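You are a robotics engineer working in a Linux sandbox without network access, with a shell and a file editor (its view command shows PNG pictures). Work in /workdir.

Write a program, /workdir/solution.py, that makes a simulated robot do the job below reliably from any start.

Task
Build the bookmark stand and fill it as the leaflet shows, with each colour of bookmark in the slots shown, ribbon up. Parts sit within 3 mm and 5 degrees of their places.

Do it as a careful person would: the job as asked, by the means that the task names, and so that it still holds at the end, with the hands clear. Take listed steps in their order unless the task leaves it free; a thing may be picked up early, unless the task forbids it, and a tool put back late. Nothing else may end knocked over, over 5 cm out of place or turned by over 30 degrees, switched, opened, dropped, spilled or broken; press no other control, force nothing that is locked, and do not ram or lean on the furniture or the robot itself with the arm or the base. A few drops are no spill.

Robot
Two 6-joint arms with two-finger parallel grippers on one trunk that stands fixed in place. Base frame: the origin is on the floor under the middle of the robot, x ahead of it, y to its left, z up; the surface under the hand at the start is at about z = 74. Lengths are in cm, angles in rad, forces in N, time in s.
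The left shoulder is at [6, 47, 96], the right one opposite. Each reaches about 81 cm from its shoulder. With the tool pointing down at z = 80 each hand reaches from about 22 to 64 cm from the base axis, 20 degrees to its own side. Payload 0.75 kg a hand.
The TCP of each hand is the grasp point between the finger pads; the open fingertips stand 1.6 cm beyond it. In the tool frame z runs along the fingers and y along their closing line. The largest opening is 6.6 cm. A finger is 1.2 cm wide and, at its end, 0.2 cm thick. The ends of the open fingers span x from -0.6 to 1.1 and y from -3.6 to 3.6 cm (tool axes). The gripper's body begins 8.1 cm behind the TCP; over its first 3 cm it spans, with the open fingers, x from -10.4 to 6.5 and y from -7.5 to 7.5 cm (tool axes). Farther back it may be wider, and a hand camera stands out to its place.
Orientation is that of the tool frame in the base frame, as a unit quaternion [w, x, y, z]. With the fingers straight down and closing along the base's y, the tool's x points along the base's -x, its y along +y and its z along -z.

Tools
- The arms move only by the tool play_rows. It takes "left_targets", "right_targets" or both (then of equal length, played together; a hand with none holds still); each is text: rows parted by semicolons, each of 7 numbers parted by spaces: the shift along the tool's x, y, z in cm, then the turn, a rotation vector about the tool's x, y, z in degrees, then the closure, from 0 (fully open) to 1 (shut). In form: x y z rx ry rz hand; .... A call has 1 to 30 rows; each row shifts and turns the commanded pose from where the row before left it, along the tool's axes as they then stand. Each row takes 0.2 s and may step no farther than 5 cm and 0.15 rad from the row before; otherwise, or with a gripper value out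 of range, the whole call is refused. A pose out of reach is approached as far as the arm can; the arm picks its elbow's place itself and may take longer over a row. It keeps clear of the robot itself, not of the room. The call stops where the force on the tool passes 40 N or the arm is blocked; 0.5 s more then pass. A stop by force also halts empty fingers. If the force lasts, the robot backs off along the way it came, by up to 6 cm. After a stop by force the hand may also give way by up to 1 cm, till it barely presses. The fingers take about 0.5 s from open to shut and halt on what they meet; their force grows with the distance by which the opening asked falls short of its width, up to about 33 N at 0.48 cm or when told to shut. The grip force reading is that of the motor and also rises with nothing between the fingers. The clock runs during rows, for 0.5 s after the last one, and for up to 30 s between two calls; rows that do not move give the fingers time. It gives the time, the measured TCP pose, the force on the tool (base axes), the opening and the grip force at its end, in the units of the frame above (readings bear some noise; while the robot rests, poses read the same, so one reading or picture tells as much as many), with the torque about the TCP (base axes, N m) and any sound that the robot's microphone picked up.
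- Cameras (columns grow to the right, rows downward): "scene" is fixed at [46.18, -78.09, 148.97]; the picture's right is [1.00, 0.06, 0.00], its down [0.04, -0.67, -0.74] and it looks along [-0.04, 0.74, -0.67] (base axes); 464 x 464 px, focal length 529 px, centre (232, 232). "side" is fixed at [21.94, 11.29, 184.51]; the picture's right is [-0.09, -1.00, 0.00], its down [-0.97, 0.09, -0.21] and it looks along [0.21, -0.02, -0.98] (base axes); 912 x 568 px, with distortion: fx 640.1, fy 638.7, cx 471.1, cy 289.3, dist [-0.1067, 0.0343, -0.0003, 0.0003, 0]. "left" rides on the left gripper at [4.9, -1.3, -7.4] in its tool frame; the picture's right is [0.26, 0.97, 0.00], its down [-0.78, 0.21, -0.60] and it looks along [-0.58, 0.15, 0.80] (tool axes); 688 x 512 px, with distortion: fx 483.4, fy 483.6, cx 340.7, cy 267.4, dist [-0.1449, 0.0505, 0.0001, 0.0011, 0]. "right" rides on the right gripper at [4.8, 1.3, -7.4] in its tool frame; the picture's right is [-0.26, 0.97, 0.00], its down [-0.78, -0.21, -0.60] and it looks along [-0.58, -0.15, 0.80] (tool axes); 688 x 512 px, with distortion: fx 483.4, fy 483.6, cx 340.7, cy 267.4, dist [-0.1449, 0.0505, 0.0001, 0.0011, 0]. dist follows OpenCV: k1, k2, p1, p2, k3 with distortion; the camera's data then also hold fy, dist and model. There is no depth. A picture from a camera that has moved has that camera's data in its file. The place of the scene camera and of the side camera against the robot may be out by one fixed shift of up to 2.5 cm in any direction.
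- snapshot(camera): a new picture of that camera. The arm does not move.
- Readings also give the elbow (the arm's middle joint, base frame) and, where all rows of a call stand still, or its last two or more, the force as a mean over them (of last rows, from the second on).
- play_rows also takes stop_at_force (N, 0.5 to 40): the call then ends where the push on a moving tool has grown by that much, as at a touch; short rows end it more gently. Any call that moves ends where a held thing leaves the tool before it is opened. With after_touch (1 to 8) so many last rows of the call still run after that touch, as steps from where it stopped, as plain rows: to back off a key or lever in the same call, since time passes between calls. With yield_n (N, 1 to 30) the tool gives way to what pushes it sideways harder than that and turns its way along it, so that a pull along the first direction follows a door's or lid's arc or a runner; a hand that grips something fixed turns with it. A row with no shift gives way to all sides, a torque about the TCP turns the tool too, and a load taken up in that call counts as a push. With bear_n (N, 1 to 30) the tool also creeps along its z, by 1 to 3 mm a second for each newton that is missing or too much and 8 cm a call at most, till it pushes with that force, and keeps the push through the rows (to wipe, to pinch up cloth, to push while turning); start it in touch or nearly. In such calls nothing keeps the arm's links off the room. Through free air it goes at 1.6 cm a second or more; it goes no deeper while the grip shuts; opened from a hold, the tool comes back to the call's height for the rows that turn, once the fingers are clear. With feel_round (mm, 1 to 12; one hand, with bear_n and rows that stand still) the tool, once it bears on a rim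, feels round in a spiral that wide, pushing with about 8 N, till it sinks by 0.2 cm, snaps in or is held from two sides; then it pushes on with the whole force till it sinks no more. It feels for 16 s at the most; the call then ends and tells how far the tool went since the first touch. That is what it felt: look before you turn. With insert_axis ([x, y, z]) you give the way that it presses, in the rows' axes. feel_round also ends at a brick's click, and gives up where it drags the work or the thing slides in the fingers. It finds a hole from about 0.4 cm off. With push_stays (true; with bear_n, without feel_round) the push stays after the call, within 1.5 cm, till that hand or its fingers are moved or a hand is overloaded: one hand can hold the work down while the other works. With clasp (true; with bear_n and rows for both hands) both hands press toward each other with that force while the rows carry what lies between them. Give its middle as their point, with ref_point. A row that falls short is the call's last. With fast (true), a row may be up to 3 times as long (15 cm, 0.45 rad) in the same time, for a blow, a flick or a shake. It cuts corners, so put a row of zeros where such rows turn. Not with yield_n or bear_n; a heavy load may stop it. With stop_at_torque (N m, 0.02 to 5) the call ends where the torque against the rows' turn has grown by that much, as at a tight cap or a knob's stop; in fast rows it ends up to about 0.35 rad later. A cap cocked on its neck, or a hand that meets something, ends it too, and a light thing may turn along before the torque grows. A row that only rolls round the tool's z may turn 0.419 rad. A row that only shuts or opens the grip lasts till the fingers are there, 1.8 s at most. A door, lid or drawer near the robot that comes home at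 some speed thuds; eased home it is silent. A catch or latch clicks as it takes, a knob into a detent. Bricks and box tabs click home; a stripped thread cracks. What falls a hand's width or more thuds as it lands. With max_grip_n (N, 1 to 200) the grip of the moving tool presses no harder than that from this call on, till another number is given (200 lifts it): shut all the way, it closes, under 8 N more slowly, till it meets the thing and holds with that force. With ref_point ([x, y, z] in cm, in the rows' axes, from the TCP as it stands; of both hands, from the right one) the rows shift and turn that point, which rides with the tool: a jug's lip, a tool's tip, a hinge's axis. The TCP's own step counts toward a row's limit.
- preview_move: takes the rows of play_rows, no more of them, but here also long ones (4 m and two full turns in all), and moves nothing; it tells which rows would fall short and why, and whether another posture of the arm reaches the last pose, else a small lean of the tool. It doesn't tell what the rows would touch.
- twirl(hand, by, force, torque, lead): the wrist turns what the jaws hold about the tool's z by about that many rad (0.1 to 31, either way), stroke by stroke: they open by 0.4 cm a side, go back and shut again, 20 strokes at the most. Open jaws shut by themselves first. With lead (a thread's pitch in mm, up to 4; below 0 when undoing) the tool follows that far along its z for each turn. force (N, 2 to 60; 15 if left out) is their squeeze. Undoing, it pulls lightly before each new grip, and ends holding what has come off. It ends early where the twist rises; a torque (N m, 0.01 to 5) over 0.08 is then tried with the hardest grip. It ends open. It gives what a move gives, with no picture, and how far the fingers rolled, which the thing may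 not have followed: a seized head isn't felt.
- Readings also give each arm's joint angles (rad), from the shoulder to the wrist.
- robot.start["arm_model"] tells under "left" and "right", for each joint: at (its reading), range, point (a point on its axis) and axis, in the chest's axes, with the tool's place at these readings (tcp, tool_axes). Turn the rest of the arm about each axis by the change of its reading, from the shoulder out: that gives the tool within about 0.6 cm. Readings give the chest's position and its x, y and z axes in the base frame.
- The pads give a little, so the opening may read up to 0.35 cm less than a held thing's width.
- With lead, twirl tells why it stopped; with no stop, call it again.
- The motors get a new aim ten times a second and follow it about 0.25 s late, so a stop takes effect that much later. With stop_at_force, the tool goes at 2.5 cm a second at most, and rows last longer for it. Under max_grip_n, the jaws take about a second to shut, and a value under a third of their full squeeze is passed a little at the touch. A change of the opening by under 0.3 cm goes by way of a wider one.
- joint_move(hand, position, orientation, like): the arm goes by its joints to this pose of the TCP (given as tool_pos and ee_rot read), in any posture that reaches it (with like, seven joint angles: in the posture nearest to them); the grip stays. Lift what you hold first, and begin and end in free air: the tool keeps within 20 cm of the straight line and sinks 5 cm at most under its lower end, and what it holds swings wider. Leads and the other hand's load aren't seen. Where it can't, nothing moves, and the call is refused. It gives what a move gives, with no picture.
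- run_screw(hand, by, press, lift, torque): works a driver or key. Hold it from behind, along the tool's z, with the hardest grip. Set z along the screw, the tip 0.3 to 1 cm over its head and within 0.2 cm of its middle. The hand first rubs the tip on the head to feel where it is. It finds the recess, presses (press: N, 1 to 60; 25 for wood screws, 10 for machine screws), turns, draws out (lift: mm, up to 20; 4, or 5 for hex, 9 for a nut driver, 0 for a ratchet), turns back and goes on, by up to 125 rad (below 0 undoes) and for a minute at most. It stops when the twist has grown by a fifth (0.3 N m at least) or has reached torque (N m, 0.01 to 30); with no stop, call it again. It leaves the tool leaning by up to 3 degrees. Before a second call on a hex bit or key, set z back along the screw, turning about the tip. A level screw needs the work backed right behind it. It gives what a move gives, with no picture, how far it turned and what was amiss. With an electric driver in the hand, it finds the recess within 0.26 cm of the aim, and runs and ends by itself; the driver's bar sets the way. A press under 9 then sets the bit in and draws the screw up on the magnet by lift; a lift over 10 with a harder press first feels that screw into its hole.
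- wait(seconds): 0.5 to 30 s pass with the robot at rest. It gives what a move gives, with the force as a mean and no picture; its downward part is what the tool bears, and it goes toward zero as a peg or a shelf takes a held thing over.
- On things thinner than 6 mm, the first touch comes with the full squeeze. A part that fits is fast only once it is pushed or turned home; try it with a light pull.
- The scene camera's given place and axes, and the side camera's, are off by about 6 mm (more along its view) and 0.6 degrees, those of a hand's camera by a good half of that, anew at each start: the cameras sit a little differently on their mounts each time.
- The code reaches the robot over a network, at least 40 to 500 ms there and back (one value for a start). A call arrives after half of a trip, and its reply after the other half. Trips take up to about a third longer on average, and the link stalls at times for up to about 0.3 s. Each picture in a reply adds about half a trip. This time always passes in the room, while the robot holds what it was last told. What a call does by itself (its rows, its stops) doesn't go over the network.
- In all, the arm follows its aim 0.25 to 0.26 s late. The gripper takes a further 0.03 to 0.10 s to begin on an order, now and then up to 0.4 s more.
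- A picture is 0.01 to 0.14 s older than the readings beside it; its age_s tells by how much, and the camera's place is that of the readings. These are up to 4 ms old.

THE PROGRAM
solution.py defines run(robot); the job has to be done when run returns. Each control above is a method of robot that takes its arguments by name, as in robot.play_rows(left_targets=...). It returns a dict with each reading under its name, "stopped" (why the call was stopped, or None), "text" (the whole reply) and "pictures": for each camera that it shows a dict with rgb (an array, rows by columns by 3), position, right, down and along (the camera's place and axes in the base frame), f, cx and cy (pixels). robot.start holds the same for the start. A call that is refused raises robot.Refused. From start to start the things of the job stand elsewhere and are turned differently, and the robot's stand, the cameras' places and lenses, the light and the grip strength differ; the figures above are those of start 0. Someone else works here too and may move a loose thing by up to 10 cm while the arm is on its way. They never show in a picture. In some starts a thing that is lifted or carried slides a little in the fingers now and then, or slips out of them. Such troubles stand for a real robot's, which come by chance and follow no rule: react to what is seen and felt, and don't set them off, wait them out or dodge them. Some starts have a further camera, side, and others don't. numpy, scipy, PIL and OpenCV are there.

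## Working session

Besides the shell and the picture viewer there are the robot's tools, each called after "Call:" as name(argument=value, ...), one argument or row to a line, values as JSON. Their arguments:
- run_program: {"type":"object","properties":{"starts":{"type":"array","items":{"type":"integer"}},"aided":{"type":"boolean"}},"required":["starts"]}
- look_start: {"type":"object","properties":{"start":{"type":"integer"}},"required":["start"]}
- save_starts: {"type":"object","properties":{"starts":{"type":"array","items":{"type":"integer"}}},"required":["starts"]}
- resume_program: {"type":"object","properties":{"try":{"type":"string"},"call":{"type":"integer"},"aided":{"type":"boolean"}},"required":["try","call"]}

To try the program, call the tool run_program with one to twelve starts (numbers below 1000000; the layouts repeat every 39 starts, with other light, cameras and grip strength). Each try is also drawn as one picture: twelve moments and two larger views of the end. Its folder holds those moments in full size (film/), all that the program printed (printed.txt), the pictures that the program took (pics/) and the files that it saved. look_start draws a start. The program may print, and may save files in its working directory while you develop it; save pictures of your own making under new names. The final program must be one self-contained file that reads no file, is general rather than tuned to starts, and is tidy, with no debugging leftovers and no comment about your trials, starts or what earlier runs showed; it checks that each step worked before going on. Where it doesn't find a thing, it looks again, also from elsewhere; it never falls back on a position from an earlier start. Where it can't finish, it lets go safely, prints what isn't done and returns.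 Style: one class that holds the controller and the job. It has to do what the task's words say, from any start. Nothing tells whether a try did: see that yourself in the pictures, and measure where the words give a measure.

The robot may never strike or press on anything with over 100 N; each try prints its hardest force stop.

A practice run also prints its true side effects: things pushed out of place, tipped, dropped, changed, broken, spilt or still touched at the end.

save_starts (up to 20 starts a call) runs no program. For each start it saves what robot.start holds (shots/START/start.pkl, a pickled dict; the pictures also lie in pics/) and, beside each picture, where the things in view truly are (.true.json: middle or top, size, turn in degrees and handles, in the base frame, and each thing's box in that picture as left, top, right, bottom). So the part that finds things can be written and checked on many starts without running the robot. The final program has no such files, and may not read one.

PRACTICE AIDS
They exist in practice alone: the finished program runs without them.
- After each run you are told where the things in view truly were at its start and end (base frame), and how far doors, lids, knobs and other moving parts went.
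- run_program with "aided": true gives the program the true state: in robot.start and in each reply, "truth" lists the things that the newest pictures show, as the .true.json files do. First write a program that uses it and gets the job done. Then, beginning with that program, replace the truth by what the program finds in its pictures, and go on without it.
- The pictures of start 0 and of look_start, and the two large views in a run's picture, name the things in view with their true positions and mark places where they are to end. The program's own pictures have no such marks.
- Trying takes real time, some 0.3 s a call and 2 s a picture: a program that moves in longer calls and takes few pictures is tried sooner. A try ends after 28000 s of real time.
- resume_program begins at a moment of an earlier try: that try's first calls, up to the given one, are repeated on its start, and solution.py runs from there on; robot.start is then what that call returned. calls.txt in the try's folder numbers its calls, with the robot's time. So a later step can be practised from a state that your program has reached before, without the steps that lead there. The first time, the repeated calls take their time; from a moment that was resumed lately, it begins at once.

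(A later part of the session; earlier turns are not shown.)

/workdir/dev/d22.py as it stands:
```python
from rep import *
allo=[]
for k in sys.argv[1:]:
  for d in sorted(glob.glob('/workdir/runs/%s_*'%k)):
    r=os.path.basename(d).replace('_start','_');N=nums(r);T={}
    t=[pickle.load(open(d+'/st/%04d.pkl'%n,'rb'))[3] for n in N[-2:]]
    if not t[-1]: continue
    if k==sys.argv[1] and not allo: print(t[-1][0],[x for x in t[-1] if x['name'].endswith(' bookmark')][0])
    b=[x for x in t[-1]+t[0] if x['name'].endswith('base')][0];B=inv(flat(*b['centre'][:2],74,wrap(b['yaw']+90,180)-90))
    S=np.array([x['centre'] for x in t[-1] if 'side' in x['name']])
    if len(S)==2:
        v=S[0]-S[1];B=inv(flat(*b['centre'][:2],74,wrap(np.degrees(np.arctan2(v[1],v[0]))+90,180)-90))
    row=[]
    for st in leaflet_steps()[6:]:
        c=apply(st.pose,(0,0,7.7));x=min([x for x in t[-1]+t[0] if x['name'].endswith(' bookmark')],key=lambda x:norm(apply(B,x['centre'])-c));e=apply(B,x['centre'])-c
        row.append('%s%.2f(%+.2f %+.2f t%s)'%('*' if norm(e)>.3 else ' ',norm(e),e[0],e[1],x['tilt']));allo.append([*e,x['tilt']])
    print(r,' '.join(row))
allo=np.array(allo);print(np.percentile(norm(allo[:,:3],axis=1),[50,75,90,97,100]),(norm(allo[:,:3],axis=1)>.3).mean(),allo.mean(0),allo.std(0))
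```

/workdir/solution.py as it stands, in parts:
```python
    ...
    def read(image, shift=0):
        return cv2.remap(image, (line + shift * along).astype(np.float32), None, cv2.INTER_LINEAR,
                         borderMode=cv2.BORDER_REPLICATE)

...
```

```bash
cd /workdir/dev; export OMP_NUM_THREADS=1; python3 d42.py 051; V=1 python3 d26.py 051 | head -25; python3 d22.py 051 | tail -30
```

```text
051_start1008 27 .54 .41 .62 .58 .21 .70 .32 .67 .23 .32 .21
051_start1019 7 .62 .36 .20
051_start127/ 33 .56 .49 .26 .36 .43 .33 .64 .36 .24 .23
051_start144/ 13 .60 .22 .58 .60 .26 .60 .28 .20
051_start145/ 11 .56 .34 .27 .21 .70 .18
051_start163/ 7 .61 .22 .19
051_start167/ 17 .57 .48 .25 .38 .26 .23 .24 .28 .31 .27 .28 .25 .24
051_start170/ 19 .61 .56 .62 .59 .20
134
kind 0 +1       29 back 0.14 <1 0.21 <1.2 0.38 <1.5 0.55 over2 0.17 | off<=.17 0.24 .2 0.38 .23 0.38
kind 0 -1        6 back 0.17 <1 0.00 <1.2 0.00 <1.5 0.00 over2 0.50 | off<=.17 0.00 .2 0.00 .23 0.00
kind 1 +1       48 back 0.04 <1 0.38 <1.2 0.56 <1.5 0.67 over2 0.17 | off<=.17 0.52 .2 0.62 .23 0.71
kind 1 -1       17 back 0.00 <1 0.06 <1.2 0.06 <1.5 0.65 over2 0.18 | off<=.17 0.12 .2 0.18 .23 0.53
kind 2 +1       16 back 0.19 <1 0.31 <1.2 0.44 <1.5 0.50 over2 0.00 | off<=.17 0.38 .2 0.62 .23 0.81
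kind 2 -1       18 back 0.06 <1 0.11 <1.2 0.33 <1.5 0.50 over2 0.28 | off<=.17 0.17 .2 0.28 .23 0.44
full            34 back 0.12 <1 0.21 <1.2 0.38 <1.5 0.50 over2 0.15 | off<=.17 0.26 .2 0.44 .23 0.62
part           100 back 0.07 <1 0.25 <1.2 0.39 <1.5 0.59 over2 0.19 | off<=.17 0.34 .2 0.44 .23 0.54
L               65 back 0.08 <1 0.29 <1.2 0.37 <1.5 0.54 over2 0.22 | off<=.17 0.35 .2 0.45 .23 0.57
R               69 back 0.09 <1 0.19 <1.2 0.41 <1.5 0.59 over2 0.14 | off<=.17 0.29 .2 0.43 .23 0.55
front           52 back 0.13 <1 0.27 <1.2 0.40 <1.5 0.52 over2 0.19 | off<=.17 0.35 .2 0.48 .23 0.58
back            82 back 0.05 <1 0.22 <1.2 0.38 <1.5 0.60 over2 0.17 | off<=.17 0.30 .2 0.41 .23 0.55
last            74 back 0.05 <1 0.30 <1.2 0.42 <1.5 0.61 over2 0.16 | off<=.17 0.35 .2 0.45 .23 0.57
not last        60 back 0.12 <1 0.17 <1.2 0.35 <1.5 0.52 over2 0.20 | off<=.17 0.28 .2 0.43 .23 0.55
none on rail 42 [-0.15 -0.07  0.01  0.08  0.13]
opposite back 3 [-0.09 -0.08 -0.04  0.05  0.07]
1 on rail 61 [-6.07 -0.26  0.03  0.18  0.25]
2+ on rail 29 [-1.03 -0.04  0.05  0.2   0.43]
051_1008 0.11/0.15 0.17/0.18 0.10/0.04 0.03/0.07 0.11/0.16 0.20/0.16 0.23/0.17 0.29/0.21
051_1019 0.24/0.16 0.05/0.08 0.22/0.17 0.15/0.11 0.13/0.05 0.22/0.15 0.27/0.20 0.16/0.12
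051_127 0.14/0.20 0.27/0.23 0.28/0.20 0.29/0.23 0.12/0.12 0.18/0.17 0.19/0.20 0.20/0.16
051_144 0.06/0.17 0.12/0.20 0.12/0.04 0.05/0.13 0.16/0.10 0.09/0.02 0.09/0.18 0.29/0.15
051_145 0.15/0.18 0.03/0.02 0.13/0.03 0.08/0.11 0.26/0.16 0.03/0.05 0.16/0.08 0.17/0.15
051_163 0.15/0.11 0.03/0.17 0.15/0.17 0.05/0.15 0.25/0.17 0.28/0.15 0.09/0.19 0.08/0.05
051_167 0.08/0.11 0.11/0.17 0.16/0.14 0.17/0.14 0.08/0.07 0.16/0.09 0.16/0.16 0.17/0.22
051_170 0.31/0.17 0.11/0.04 0.20/0.14 0.17/0.20 0.24/0.13 0.23/0.13 0.30/0.20 0.22/0.13
n 8 true mean [-0.06 -0.08] sd [0.07 0.13] est mean [-0.01 -0.07  0.01] sd [0.06 0.12 0.02]
resid mean [0.047 0.016] sd [0.048 0.066] within run [0.034 0.034] between [0.036 0.058]
by slot x [0.053 0.046 0.046 0.046 0.022 0.047 0.04  0.078] 
        y [0.002 0.027 0.001 0.034 0.018 0.018 0.012 0.015]
slope [array([ 0.779, -0.049]), array([ 0.967, -0.018])]
true [0.156 0.222 0.277 0.291 0.31 ] >.3 0.015625 >.25 0.15625 runs 0.125
est [0.152 0.173 0.199 0.218 0.226] >.3 0.0 >.25 0.0 runs 0.0
parts mean
 [[-0.003 -0.014  0.008  0.013  0.007  0.021]
 [ 0.007  0.008 -0.025  0.008  0.019  0.04 ]
 [-0.003 -0.02  -0.007  0.01  -0.005  0.007]] 
sd
 [[0.006 0.008 0.022 0.008 0.014 0.028]
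 [0.021 0.019 0.034 0.024 0.027 0.036]
 [0.006 0.008 0.01  0.007 0.011 0.005]] 
max [0.051 0.105 0.033]
per run resid y [ 0.014  0.014  0.003 -0.096  0.027  0.105 -0.027  0.085]
{'name': 'bookmark stand base', 'centre': [30.0, 3.7, 74.7], 'size': [25.6, 13.0, 1.4], 'yaw': -89.0, 'tilt': 0, 'foot_top_z': [74.0, 75.4]} {'name': 'green bookmark', 'centre': [33.2, 1.2, 87.8], 'size': [4.5, 0.3, 15.4], 'yaw': -89.0, 'tilt': 1, 'foot_top_z': [80.1, 95.5]}
051_1008  0.14(+0.03 -0.13 t1)  0.18(+0.03 -0.18 t1)  0.10(-0.07 +0.08 t0)  0.04(+0.03 +0.03 t0)  0.13(-0.02 -0.13 t1)  0.21(-0.12 -0.18 t1)  0.22(-0.02 -0.22 t1)  0.27(-0.02 -0.27 t2)
051_1019  0.23(-0.14 -0.19 t1)  0.05(-0.04 -0.03 t0)  0.22(-0.13 -0.18 t1)  0.15(-0.14 +0.07 t1)  0.13(-0.13 +0.02 t0)  0.22(-0.13 +0.17 t1)  0.27(-0.21 -0.18 t2)  0.16(-0.10 -0.12 t1)
051_127  0.14(-0.01 -0.14 t2)  0.27(-0.11 -0.25 t2)  0.28(-0.11 -0.26 t2)  0.29(-0.10 -0.27 t2)  0.12(-0.11 -0.04 t1)  0.18(-0.11 -0.15 t1)  0.19(-0.11 -0.16 t1)  0.20(-0.11 -0.16 t1)
051_144  0.07(-0.02 -0.06 t1)  0.12(-0.02 -0.12 t1)  0.12(-0.01 +0.12 t0)  0.04(-0.02 -0.04 t1)  0.15(-0.04 +0.14 t0)  0.09(-0.04 +0.08 t0)  0.09(-0.04 -0.08 t1)  0.30(-0.13 +0.27 t1)
051_145  0.14(+0.06 -0.13 t1)  0.03(-0.03 -0.01 t0)  0.13(-0.13 +0.01 t0)  0.08(+0.08 +0.02 t0)  0.26(-0.14 -0.22 t2)  0.03(-0.03 -0.01 t0)  0.16(-0.13 -0.08 t1)  0.17(-0.03 -0.17 t1)
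051_163  0.14(+0.02 -0.14 t0)  0.03(+0.02 +0.02 t1)  0.14(+0.12 +0.08 t1)  0.04(+0.02 +0.04 t1)  0.24(+0.05 -0.24 t1)  0.28(+0.05 -0.28 t1)  0.09(+0.04 +0.08 t1)  0.08(-0.05 -0.06 t0)
051_167  0.08(-0.03 +0.07 t0)  0.11(-0.03 -0.11 t1)  0.16(-0.13 -0.09 t1)  0.18(-0.03 -0.17 t1)  0.08(-0.03 +0.08 t0)  0.16(-0.13 +0.10 t0)  0.16(-0.13 -0.08 t1)  0.17(-0.03 -0.17 t1)
051_170  0.30(-0.06 -0.29 t2)  0.11(-0.04 -0.10 t0)  0.21(-0.04 -0.20 t1)  0.16(-0.13 +0.10 t1)  0.22(-0.13 -0.19 t1)  0.23(-0.12 -0.19 t1)  0.30(-0.02 -0.30 t2)  0.23(-0.12 -0.20 t1)
[0.16 0.22 0.27 0.3  0.3 ] 0.0 [-0.06 -0.08 -0.    0.88] [0.07 0.13 0.   0.62]
```

```bash
cd /workdir; ls dev; wc -l solution.py dev/keep_final_047.py
```

```text
__pycache__
a1.py
a10.py
a11.py
a12.py
a2.py
a3.py
a4.py
a5.py
a6.py
a7.py
a8.py
a9.py
arm.py
b1.py
b2.py
b3.py
b4.py
b5.py
b6.py
bak031
bak036
bak040
bak042
bak047
base0.py
bl.py
bl2.py
build.py
c1.py
c2.py
c3.py
c4.py
c5.py
c6.py
c7.py
c8.py
casts.pkl
core.py
core_ctx4.bak
d1.py
d10.py
d11.py
d12.py
d13.py
d14.py
d15.py
d16.py
d17.py
d18.py
d19.py
d2.py
d20.py
d21.py
d22.py
d23.py
d24.py
d25.py
d26.py
d27.py
d28.py
d29.py
d3.py
d30.py
d31.py
d32.py
d33.py
d34.py
d35.py
d36.py
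d37.py
d38.py
d39.py
d4.py
d40.py
d41.py
d42.py
d43.py
d5.py
d6.py
d7.py
d8.py
d9.py
disc.py
dry.py
dsum.py
e.py
e1.py
e2.py
e3.py
e4.py
e5.py
e6.py
ed.py
end047.txt
exp1.py
exp10.py
exp11.py
exp12.py
exp13.py
exp14.py
exp15.py
exp2.py
exp3.py
exp4.py
exp5.py
exp6.py
exp7.py
exp8.py
exp9.py
find.py
find_ctx4.bak
foot.py
geo.py
hook.py
job.py
job_ctx4.bak
keep_015.py
keep_final_027.py
keep_final_029.py
keep_final_030.py
keep_final_031.py
keep_final_036.py
keep_final_040.py
keep_final_042.py
keep_final_047.py
kin.py
layouts.pkl
lg
mc.py
mc2.py
mc3.py
meas.py
o1.txt
o2.txt
parts.py
plan.py
prof.py
rep.py
resume.txt
rs.py
rs2.py
show.py
sm
sol.py
t0.py
truth.py
tt.py
v0.py
vis.py
  2025 solution.py
  1920 dev/keep_final_047.py
  3945 total
```

```bash
cd /workdir/dev; diff bak047/job.py job.py; diff bak047/parts.py parts.py; cat build.py
```

```text
91c91,92
<             if not self.known(name) or separation(expected, goal(0)) > 3:
---
>             barred = self.strain_of(hand, goal(0)[None], grasp.opening, name) == np.inf
>             if not self.known(name) or separation(expected, goal(0)) > (1 if barred else 3):
115c116,117
<         self.settle(hand, goal(0, aim), tips, 0.2 if top > 1 else 0.1)
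---
>         if self.reading[hand + "_contact_force"][2] < 12:  # or else the fingertips can go no deeper
>             self.settle(hand, goal(0, aim), tips, 0.2 if top > 1 else 0.1)
352c354,355
<         At full lean its foot is against the far wall of the slot. Nudged just past upright, it rests on that wall.
---
>         At full lean its foot is against the far wall of the slot. Flicked just past upright, it rests on that wall.
>         A slight lean can be made full either way; mostly the way is taken that makes up for the slot's own offset.
354,356c357,359
<         name, way = step.part, np.sign(self.lean_of(step))
<         hand, yaw = ("left", 180) if step.pose[0, 3] < 0 else ("right", 0)
<         rail = min(RAILS, key=lambda rail: abs(self.relative(rail, "base")[1, 3] - step.pose[1, 3]))
---
>         node, lean, (x, y, z) = self.nodes[step.part], self.lean_of(step), step.pose[:3, 3]
>         hand, yaw = ("left", 180) if x < 0 else ("right", 0)
>         rail = min(RAILS, key=lambda rail: abs(self.relative(rail, "base")[1, 3] - y))
358c361
<         def over_slot():
---
>         def slot():
360,361c363
<             x, _, z = step.pose[:3, 3]
<             return self.where("base") @ frame((x, line[1, 3] + (x - line[0, 3]) * line[1, 0] / line[0, 0], z + 13.3))
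---
>             return line[1, 3] + (x - line[0, 3]) * line[1, 0] / line[0, 0]
364c366,367
<             return over_slot() @ frame((0, way * aside, height), facing(yaw, -15)) @ frame(-FINGERTIP)
---
>             tips = frame((x, slot() + way * aside, z + 13.3 + height), facing(yaw, -15))
>             return self.where("base") @ tips @ frame(-FINGERTIP)
366,371c369,382
<         top, tips = abs(np.radians(self.lean_of(step))) * 13.5, FINGERTIP[None]
<         self.grip(hand, 1.5)
<         self.travel(hand, goal(top, 6))
<         self.move(hand, goal(top, 2.5))
<         self.settle(hand, goal(top, 2.5), tips, 0.2)
<         self.move(hand, goal(top), *([goal(1.6)] if top < 0.85 else []), goal(0.2), speed=0.7)
---
>         def expect_lean(degrees):
>             node.pose = frame(node.pose[:3, 3], turn("x", self.lean_of(step) - degrees) @ node.pose[:3, :3])
>             self.loosen(step.part, SWAY)
> 
>         way = np.sign(lean if abs(lean) > 2.5 else slot() - y + self.rng.normal(0.03, 0.04))
>         self.grip(hand, 3.2)
>         self.travel(hand, goal(0, 6))
>         self.move(hand, goal(0, 2.5))
>         self.settle(hand, goal(0, 2.5), FINGERTIP[None], 0.2)
>         self.move(hand, goal(0), goal(0.8), speed=0.7)
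>         self.grip(hand, 1.5, max_grip_n=LIGHT_GRIP)
>         if 0 < way * lean < FULL_LEAN - 0.5:
>             self.move(hand, goal(1.7), goal(0.8), speed=0.7)
>         expect_lean(way * FULL_LEAN)
376,379c387,390
<         self.settle(hand, goal(-0.3), tips, 0.12)
<         self.grip(hand, 0.45, max_grip_n=LIGHT_GRIP)
<         self.note("nudge", name, self.lean_of(step), way * apply(inv(over_slot()) @ self.where(hand), FINGERTIP)[1], self.reading[hand + "_opening"], apply(inv(over_slot()) @ self.where(hand), FINGERTIP)[2], self.steps.index(step) - 6)
<         self.grip(hand, 2.2, max_grip_n=FULL_GRIP)
---
>         self.settle(hand, goal(-0.3), FINGERTIP[None], 0.12)
>         self.grip(hand, 0.95)
>         self.note("nudge", step.part, lean, way * (apply(self.relative(hand, "base"), FINGERTIP)[1] - slot()), self.reading[hand + "_opening"], slot() - y, self.steps.index(step) - 6, 0, 0.95, 0 if way * lean < 0 else 1 if way * lean < FULL_LEAN - 0.5 else 2, -0.3, way)
>         self.grip(hand, 3.2, max_grip_n=FULL_GRIP)
381,382c392
<         self.nodes[name].pose = self.nodes[name].pose @ inv(self.tilt_of(step))
<         self.loosen(name, SWAY)
---
>         expect_lean(0)
406c416
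<         for limit in np.linspace(0.22, 0.28, 14):
---
>         for limit in np.linspace(0.19, 0.27, 18):
9a10
> FULL_LEAN = 4.7  # degrees by which its slot lets a bookmark tip
"""build.py [tail.py]  -> dev/sol.py (library) and solution.py (= library + tail); 'final' strips dev lines"""
import sys,os,re
D='/workdir/dev/'
s=open(D+'geo.py').read()
for f in ['parts','arm','vis','core','plan','find','job']:
    if os.path.exists(D+f+'.py'):
        t=open(D+f+'.py').read().split('#---\n',1)[1]
        s+=t if t.startswith('\n') else '\n\n'+t
open(D+'sol.py','w').write(s)
if sys.argv[1:]==['final']:
    s=''.join(l for l in s.splitlines(True) if '#DEV' not in l and 'self.note(' not in l)
    s=re.sub(r'\n\n\n(    \S)',r'\n\n\1',s)
    open('/workdir/solution.py','w').write(s)
elif sys.argv[1:]:
    open('/workdir/solution.py','w').write(s+''.join('\n\n'+open(D+f).read().split('#---\n',1)[-1] for f in ['hook.py']+[a for a in sys.argv[1:] if a!='dev']))
```

```bash
cd /workdir/dev; cat meas.py; cat d26.py; cat d22.py
```

```text
import numpy as np,sys
from scipy.optimize import linear_sum_assignment
# order as printed: base side side rail rail sign board g p y b y b g p
N=np.array([(0,0),(0,-11.2),(0,11.2),(-2.2,0),(3.4,0),(-5.4,0),(5.4,0),(3.4,-2.55),(-2.2,2.55),(-2.2,-2.55),(3.4,2.55),(3.4,7.65),(-2.2,-7.65),(-2.2,7.65),(3.4,-7.65)])@(1,1j)
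A=[]
for l in open(sys.argv[1]):
    k,*v=l.split();P=np.array(v,float).reshape(-1,2)@(1,1j);P[3:5]=sorted(P[3:5],key=lambda p:p.real)
    c=P[:7].mean();r=((P[:7]-c)*np.conj(N[:7]-N[:7].mean())).sum();r/=abs(r);E=(P-c)/r+N[:7].mean()-N;A.append(E[7:])
    print(k,'parts max %.2f'%abs(E[:7]).max(),'bookmarks',' '.join('%.2f'%x for x in abs(E[7:])),'<<' if abs(E).max()>.3 else '')
A=np.array(A);print(np.percentile(abs(A),[50,90,100]).round(2),'mean',A.mean().round(3),'sd',A.real.std().round(3),A.imag.std().round(3))
"""estimated vs true offsets of the bookmarks' middles at the end"""
from rep import *
A=[];P=[]
for k in sys.argv[1:]:
  for d in sorted(glob.glob('/workdir/runs/%s_*'%k)):
    r=os.path.basename(d).replace('_start','_');N=nums(r)
    t=[pickle.load(open(d+'/st/%04d.pkl'%n,'rb'))[3] for n in N[-2:]]
    if not t[-1]: continue
    f=max(glob.glob(d+'/st/step*.state'),key=lambda f:int(f.split('step')[-1][:-6]));s=Rep.__new__(Rep);restore(s,pickle.load(open(f,'rb')))
    if not all(x.done for x in s.steps): continue
    b=[x for x in t[-1]+t[0] if x['name'].endswith('base')][0];yaws=[wrap(b['yaw']+90,180)-90]
    S=np.array([x['centre'] for x in t[-1] if 'side' in x['name']])
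    if len(S)==2: v=S[0]-S[1];yaws+=[wrap(np.degrees(np.arctan2(v[1],v[0]))+90,180)-90]*2
    B=inv(flat(*b['centre'][:2],74,np.mean(yaws)));row=[]
    for st in s.steps[6:]:
        c=apply(st.pose,(0,0,7.7));x=min([x for x in t[-1]+t[0] if x['name'].endswith(' bookmark')],key=lambda x:norm(apply(B,x['centre'])-c));e=apply(B,x['centre'])-c
        g=apply(s.relative(st.part,'base'),(0,0,7.7))-c;row.append([*e[:2],*g[:3],s.lean_of(st),x['tilt']])
    A.append(row)
    P.append([np.r_[(s.relative(st.part,'base')-st.pose)[:3,3]] for st in s.steps[:6]])
    if os.environ.get('V'): print(r,' '.join('%.2f/%.2f'%(norm(a[:2]),norm(a[2:4])) for a in row))
A=np.array(A);D=A[...,2:4]-A[...,:2]
print('n',len(A),'true mean',A[...,:2].mean((0,1)),'sd',A[...,:2].std((0,1)),'est mean',A[...,2:5].mean((0,1)),'sd',A[...,2:5].std((0,1)))
np.set_printoptions(precision=3)
print('resid mean',D.mean((0,1)),'sd',D.std((0,1)),'within run',(D-D.mean(1,keepdims=True)).std((0,1))*(8/7)**.5,'between',D.mean(1).std(0))
print('by slot x',D[...,0].mean(0),'\n        y',D[...,1].mean(0))
print('slope',[np.polyfit(A[...,2+i].ravel(),A[...,i].ravel(),1) for i in (0,1)])
for n,E in (('true',norm(A[...,:2],axis=2)),('est',norm(A[...,2:4],axis=2))): print(n,np.percentile(E,[50,75,90,97,100]),'>.3',(E>.3).mean(),'>.25',(E>.25).mean(),'runs',(E>.3).any(1).mean())
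P=np.array(P);print('parts mean\n',P.mean(0).T,'\nsd\n',P.std(0).T,'\nmax',np.abs(P).max((0,1)))
print('per run resid y',D[...,1].mean(1));print('parts mean y   ',P[...,1].mean(1));print('corr',np.corrcoef(D[...,1].mean(1),P[...,1].mean(1))[0,1],np.polyfit(P[...,1].mean(1),D[...,1].mean(1),1))
print('corr x',np.corrcoef(D[...,0].mean(1),P[...,0].mean(1))[0,1],np.polyfit(P[...,0].mean(1),D[...,0].mean(1),1))
R=D.mean(1)
for n,ref in (('base',0*P[:,0,:2]),('mean6',P[...,:2].mean(1)),('median6',np.median(P[...,:2],1)),('rails',P[:,2:4,:2].mean(1)),('sides+rails',P[:,:4,:2].mean(1))):
    E=R-ref;print('%12s'%n,'mean',E.mean(0),'sd',E.std(0),'max',np.abs(E).max(0))
print([t.label for t in s.steps[:6]]);print(P[-2])
from rep import *
allo=[]
for k in sys.argv[1:]:
  for d in sorted(glob.glob('/workdir/runs/%s_*'%k)):
    r=os.path.basename(d).replace('_start','_');N=nums(r);T={}
    t=[pickle.load(open(d+'/st/%04d.pkl'%n,'rb'))[3] for n in N[-2:]]
    if not t[-1]: continue
    if k==sys.argv[1] and not allo: print(t[-1][0],[x for x in t[-1] if x['name'].endswith(' bookmark')][0])
    b=[x for x in t[-1]+t[0] if x['name'].endswith('base')][0];B=inv(flat(*b['centre'][:2],74,wrap(b['yaw']+90,180)-90))
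    S=np.array([x['centre'] for x in t[-1] if 'side' in x['name']])
    if len(S)==2:
        v=S[0]-S[1];B=inv(flat(*b['centre'][:2],74,wrap(np.degrees(np.arctan2(v[1],v[0]))+90,180)-90))
    row=[]
    for st in leaflet_steps()[6:]:
        c=apply(st.pose,(0,0,7.7));x=min([x for x in t[-1]+t[0] if x['name'].endswith(' bookmark')],key=lambda x:norm(apply(B,x['centre'])-c));e=apply(B,x['centre'])-c
        row.append('%s%.2f(%+.2f %+.2f t%s)'%('*' if norm(e)>.3 else ' ',norm(e),e[0],e[1],x['tilt']));allo.append([*e,x['tilt']])
    print(r,' '.join(row))
allo=np.array(allo);print(np.percentile(norm(allo[:,:3],axis=1),[50,75,90,97,100]),(norm(allo[:,:3],axis=1)>.3).mean(),allo.mean(0),allo.std(0))
```

```bash
cd /workdir/dev; python3 build.py final; cp ../solution.py keep_final_052.py; cd ..; grep -n "note\|DEV\|truth\|open(\|pickle" solution.py | head; awk 'length>120' solution.py | head; python3 - <<'E'
import ast,re
s=open('/workdir/solution.py').read()
t=ast.parse(s)
names=[n.name for n in ast.walk(t) if isinstance(n,(ast.FunctionDef,ast.ClassDef))]
for n in t.body:
    if isinstance(n,ast.Assign):
        for x in n.targets:
            names+= [y.id for y in ast.walk(x) if isinstance(y,ast.Name)]
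for n in names:
    if len(re.findall(r'\b'+n+r'\b',s))<2: print('unused',n)
print(len(s.splitlines()))
E
python3 -m pyflakes solution.py 2>&1 | head; grep -n "def straighten" solution.py
```

```text
1738:        """Looks at the stand from both ends, and from more angles if a part seems amiss; notes what is in place."""
unused __init__
1931
python3.13: No module named pyflakes
1695:    def straighten(self, step):
```

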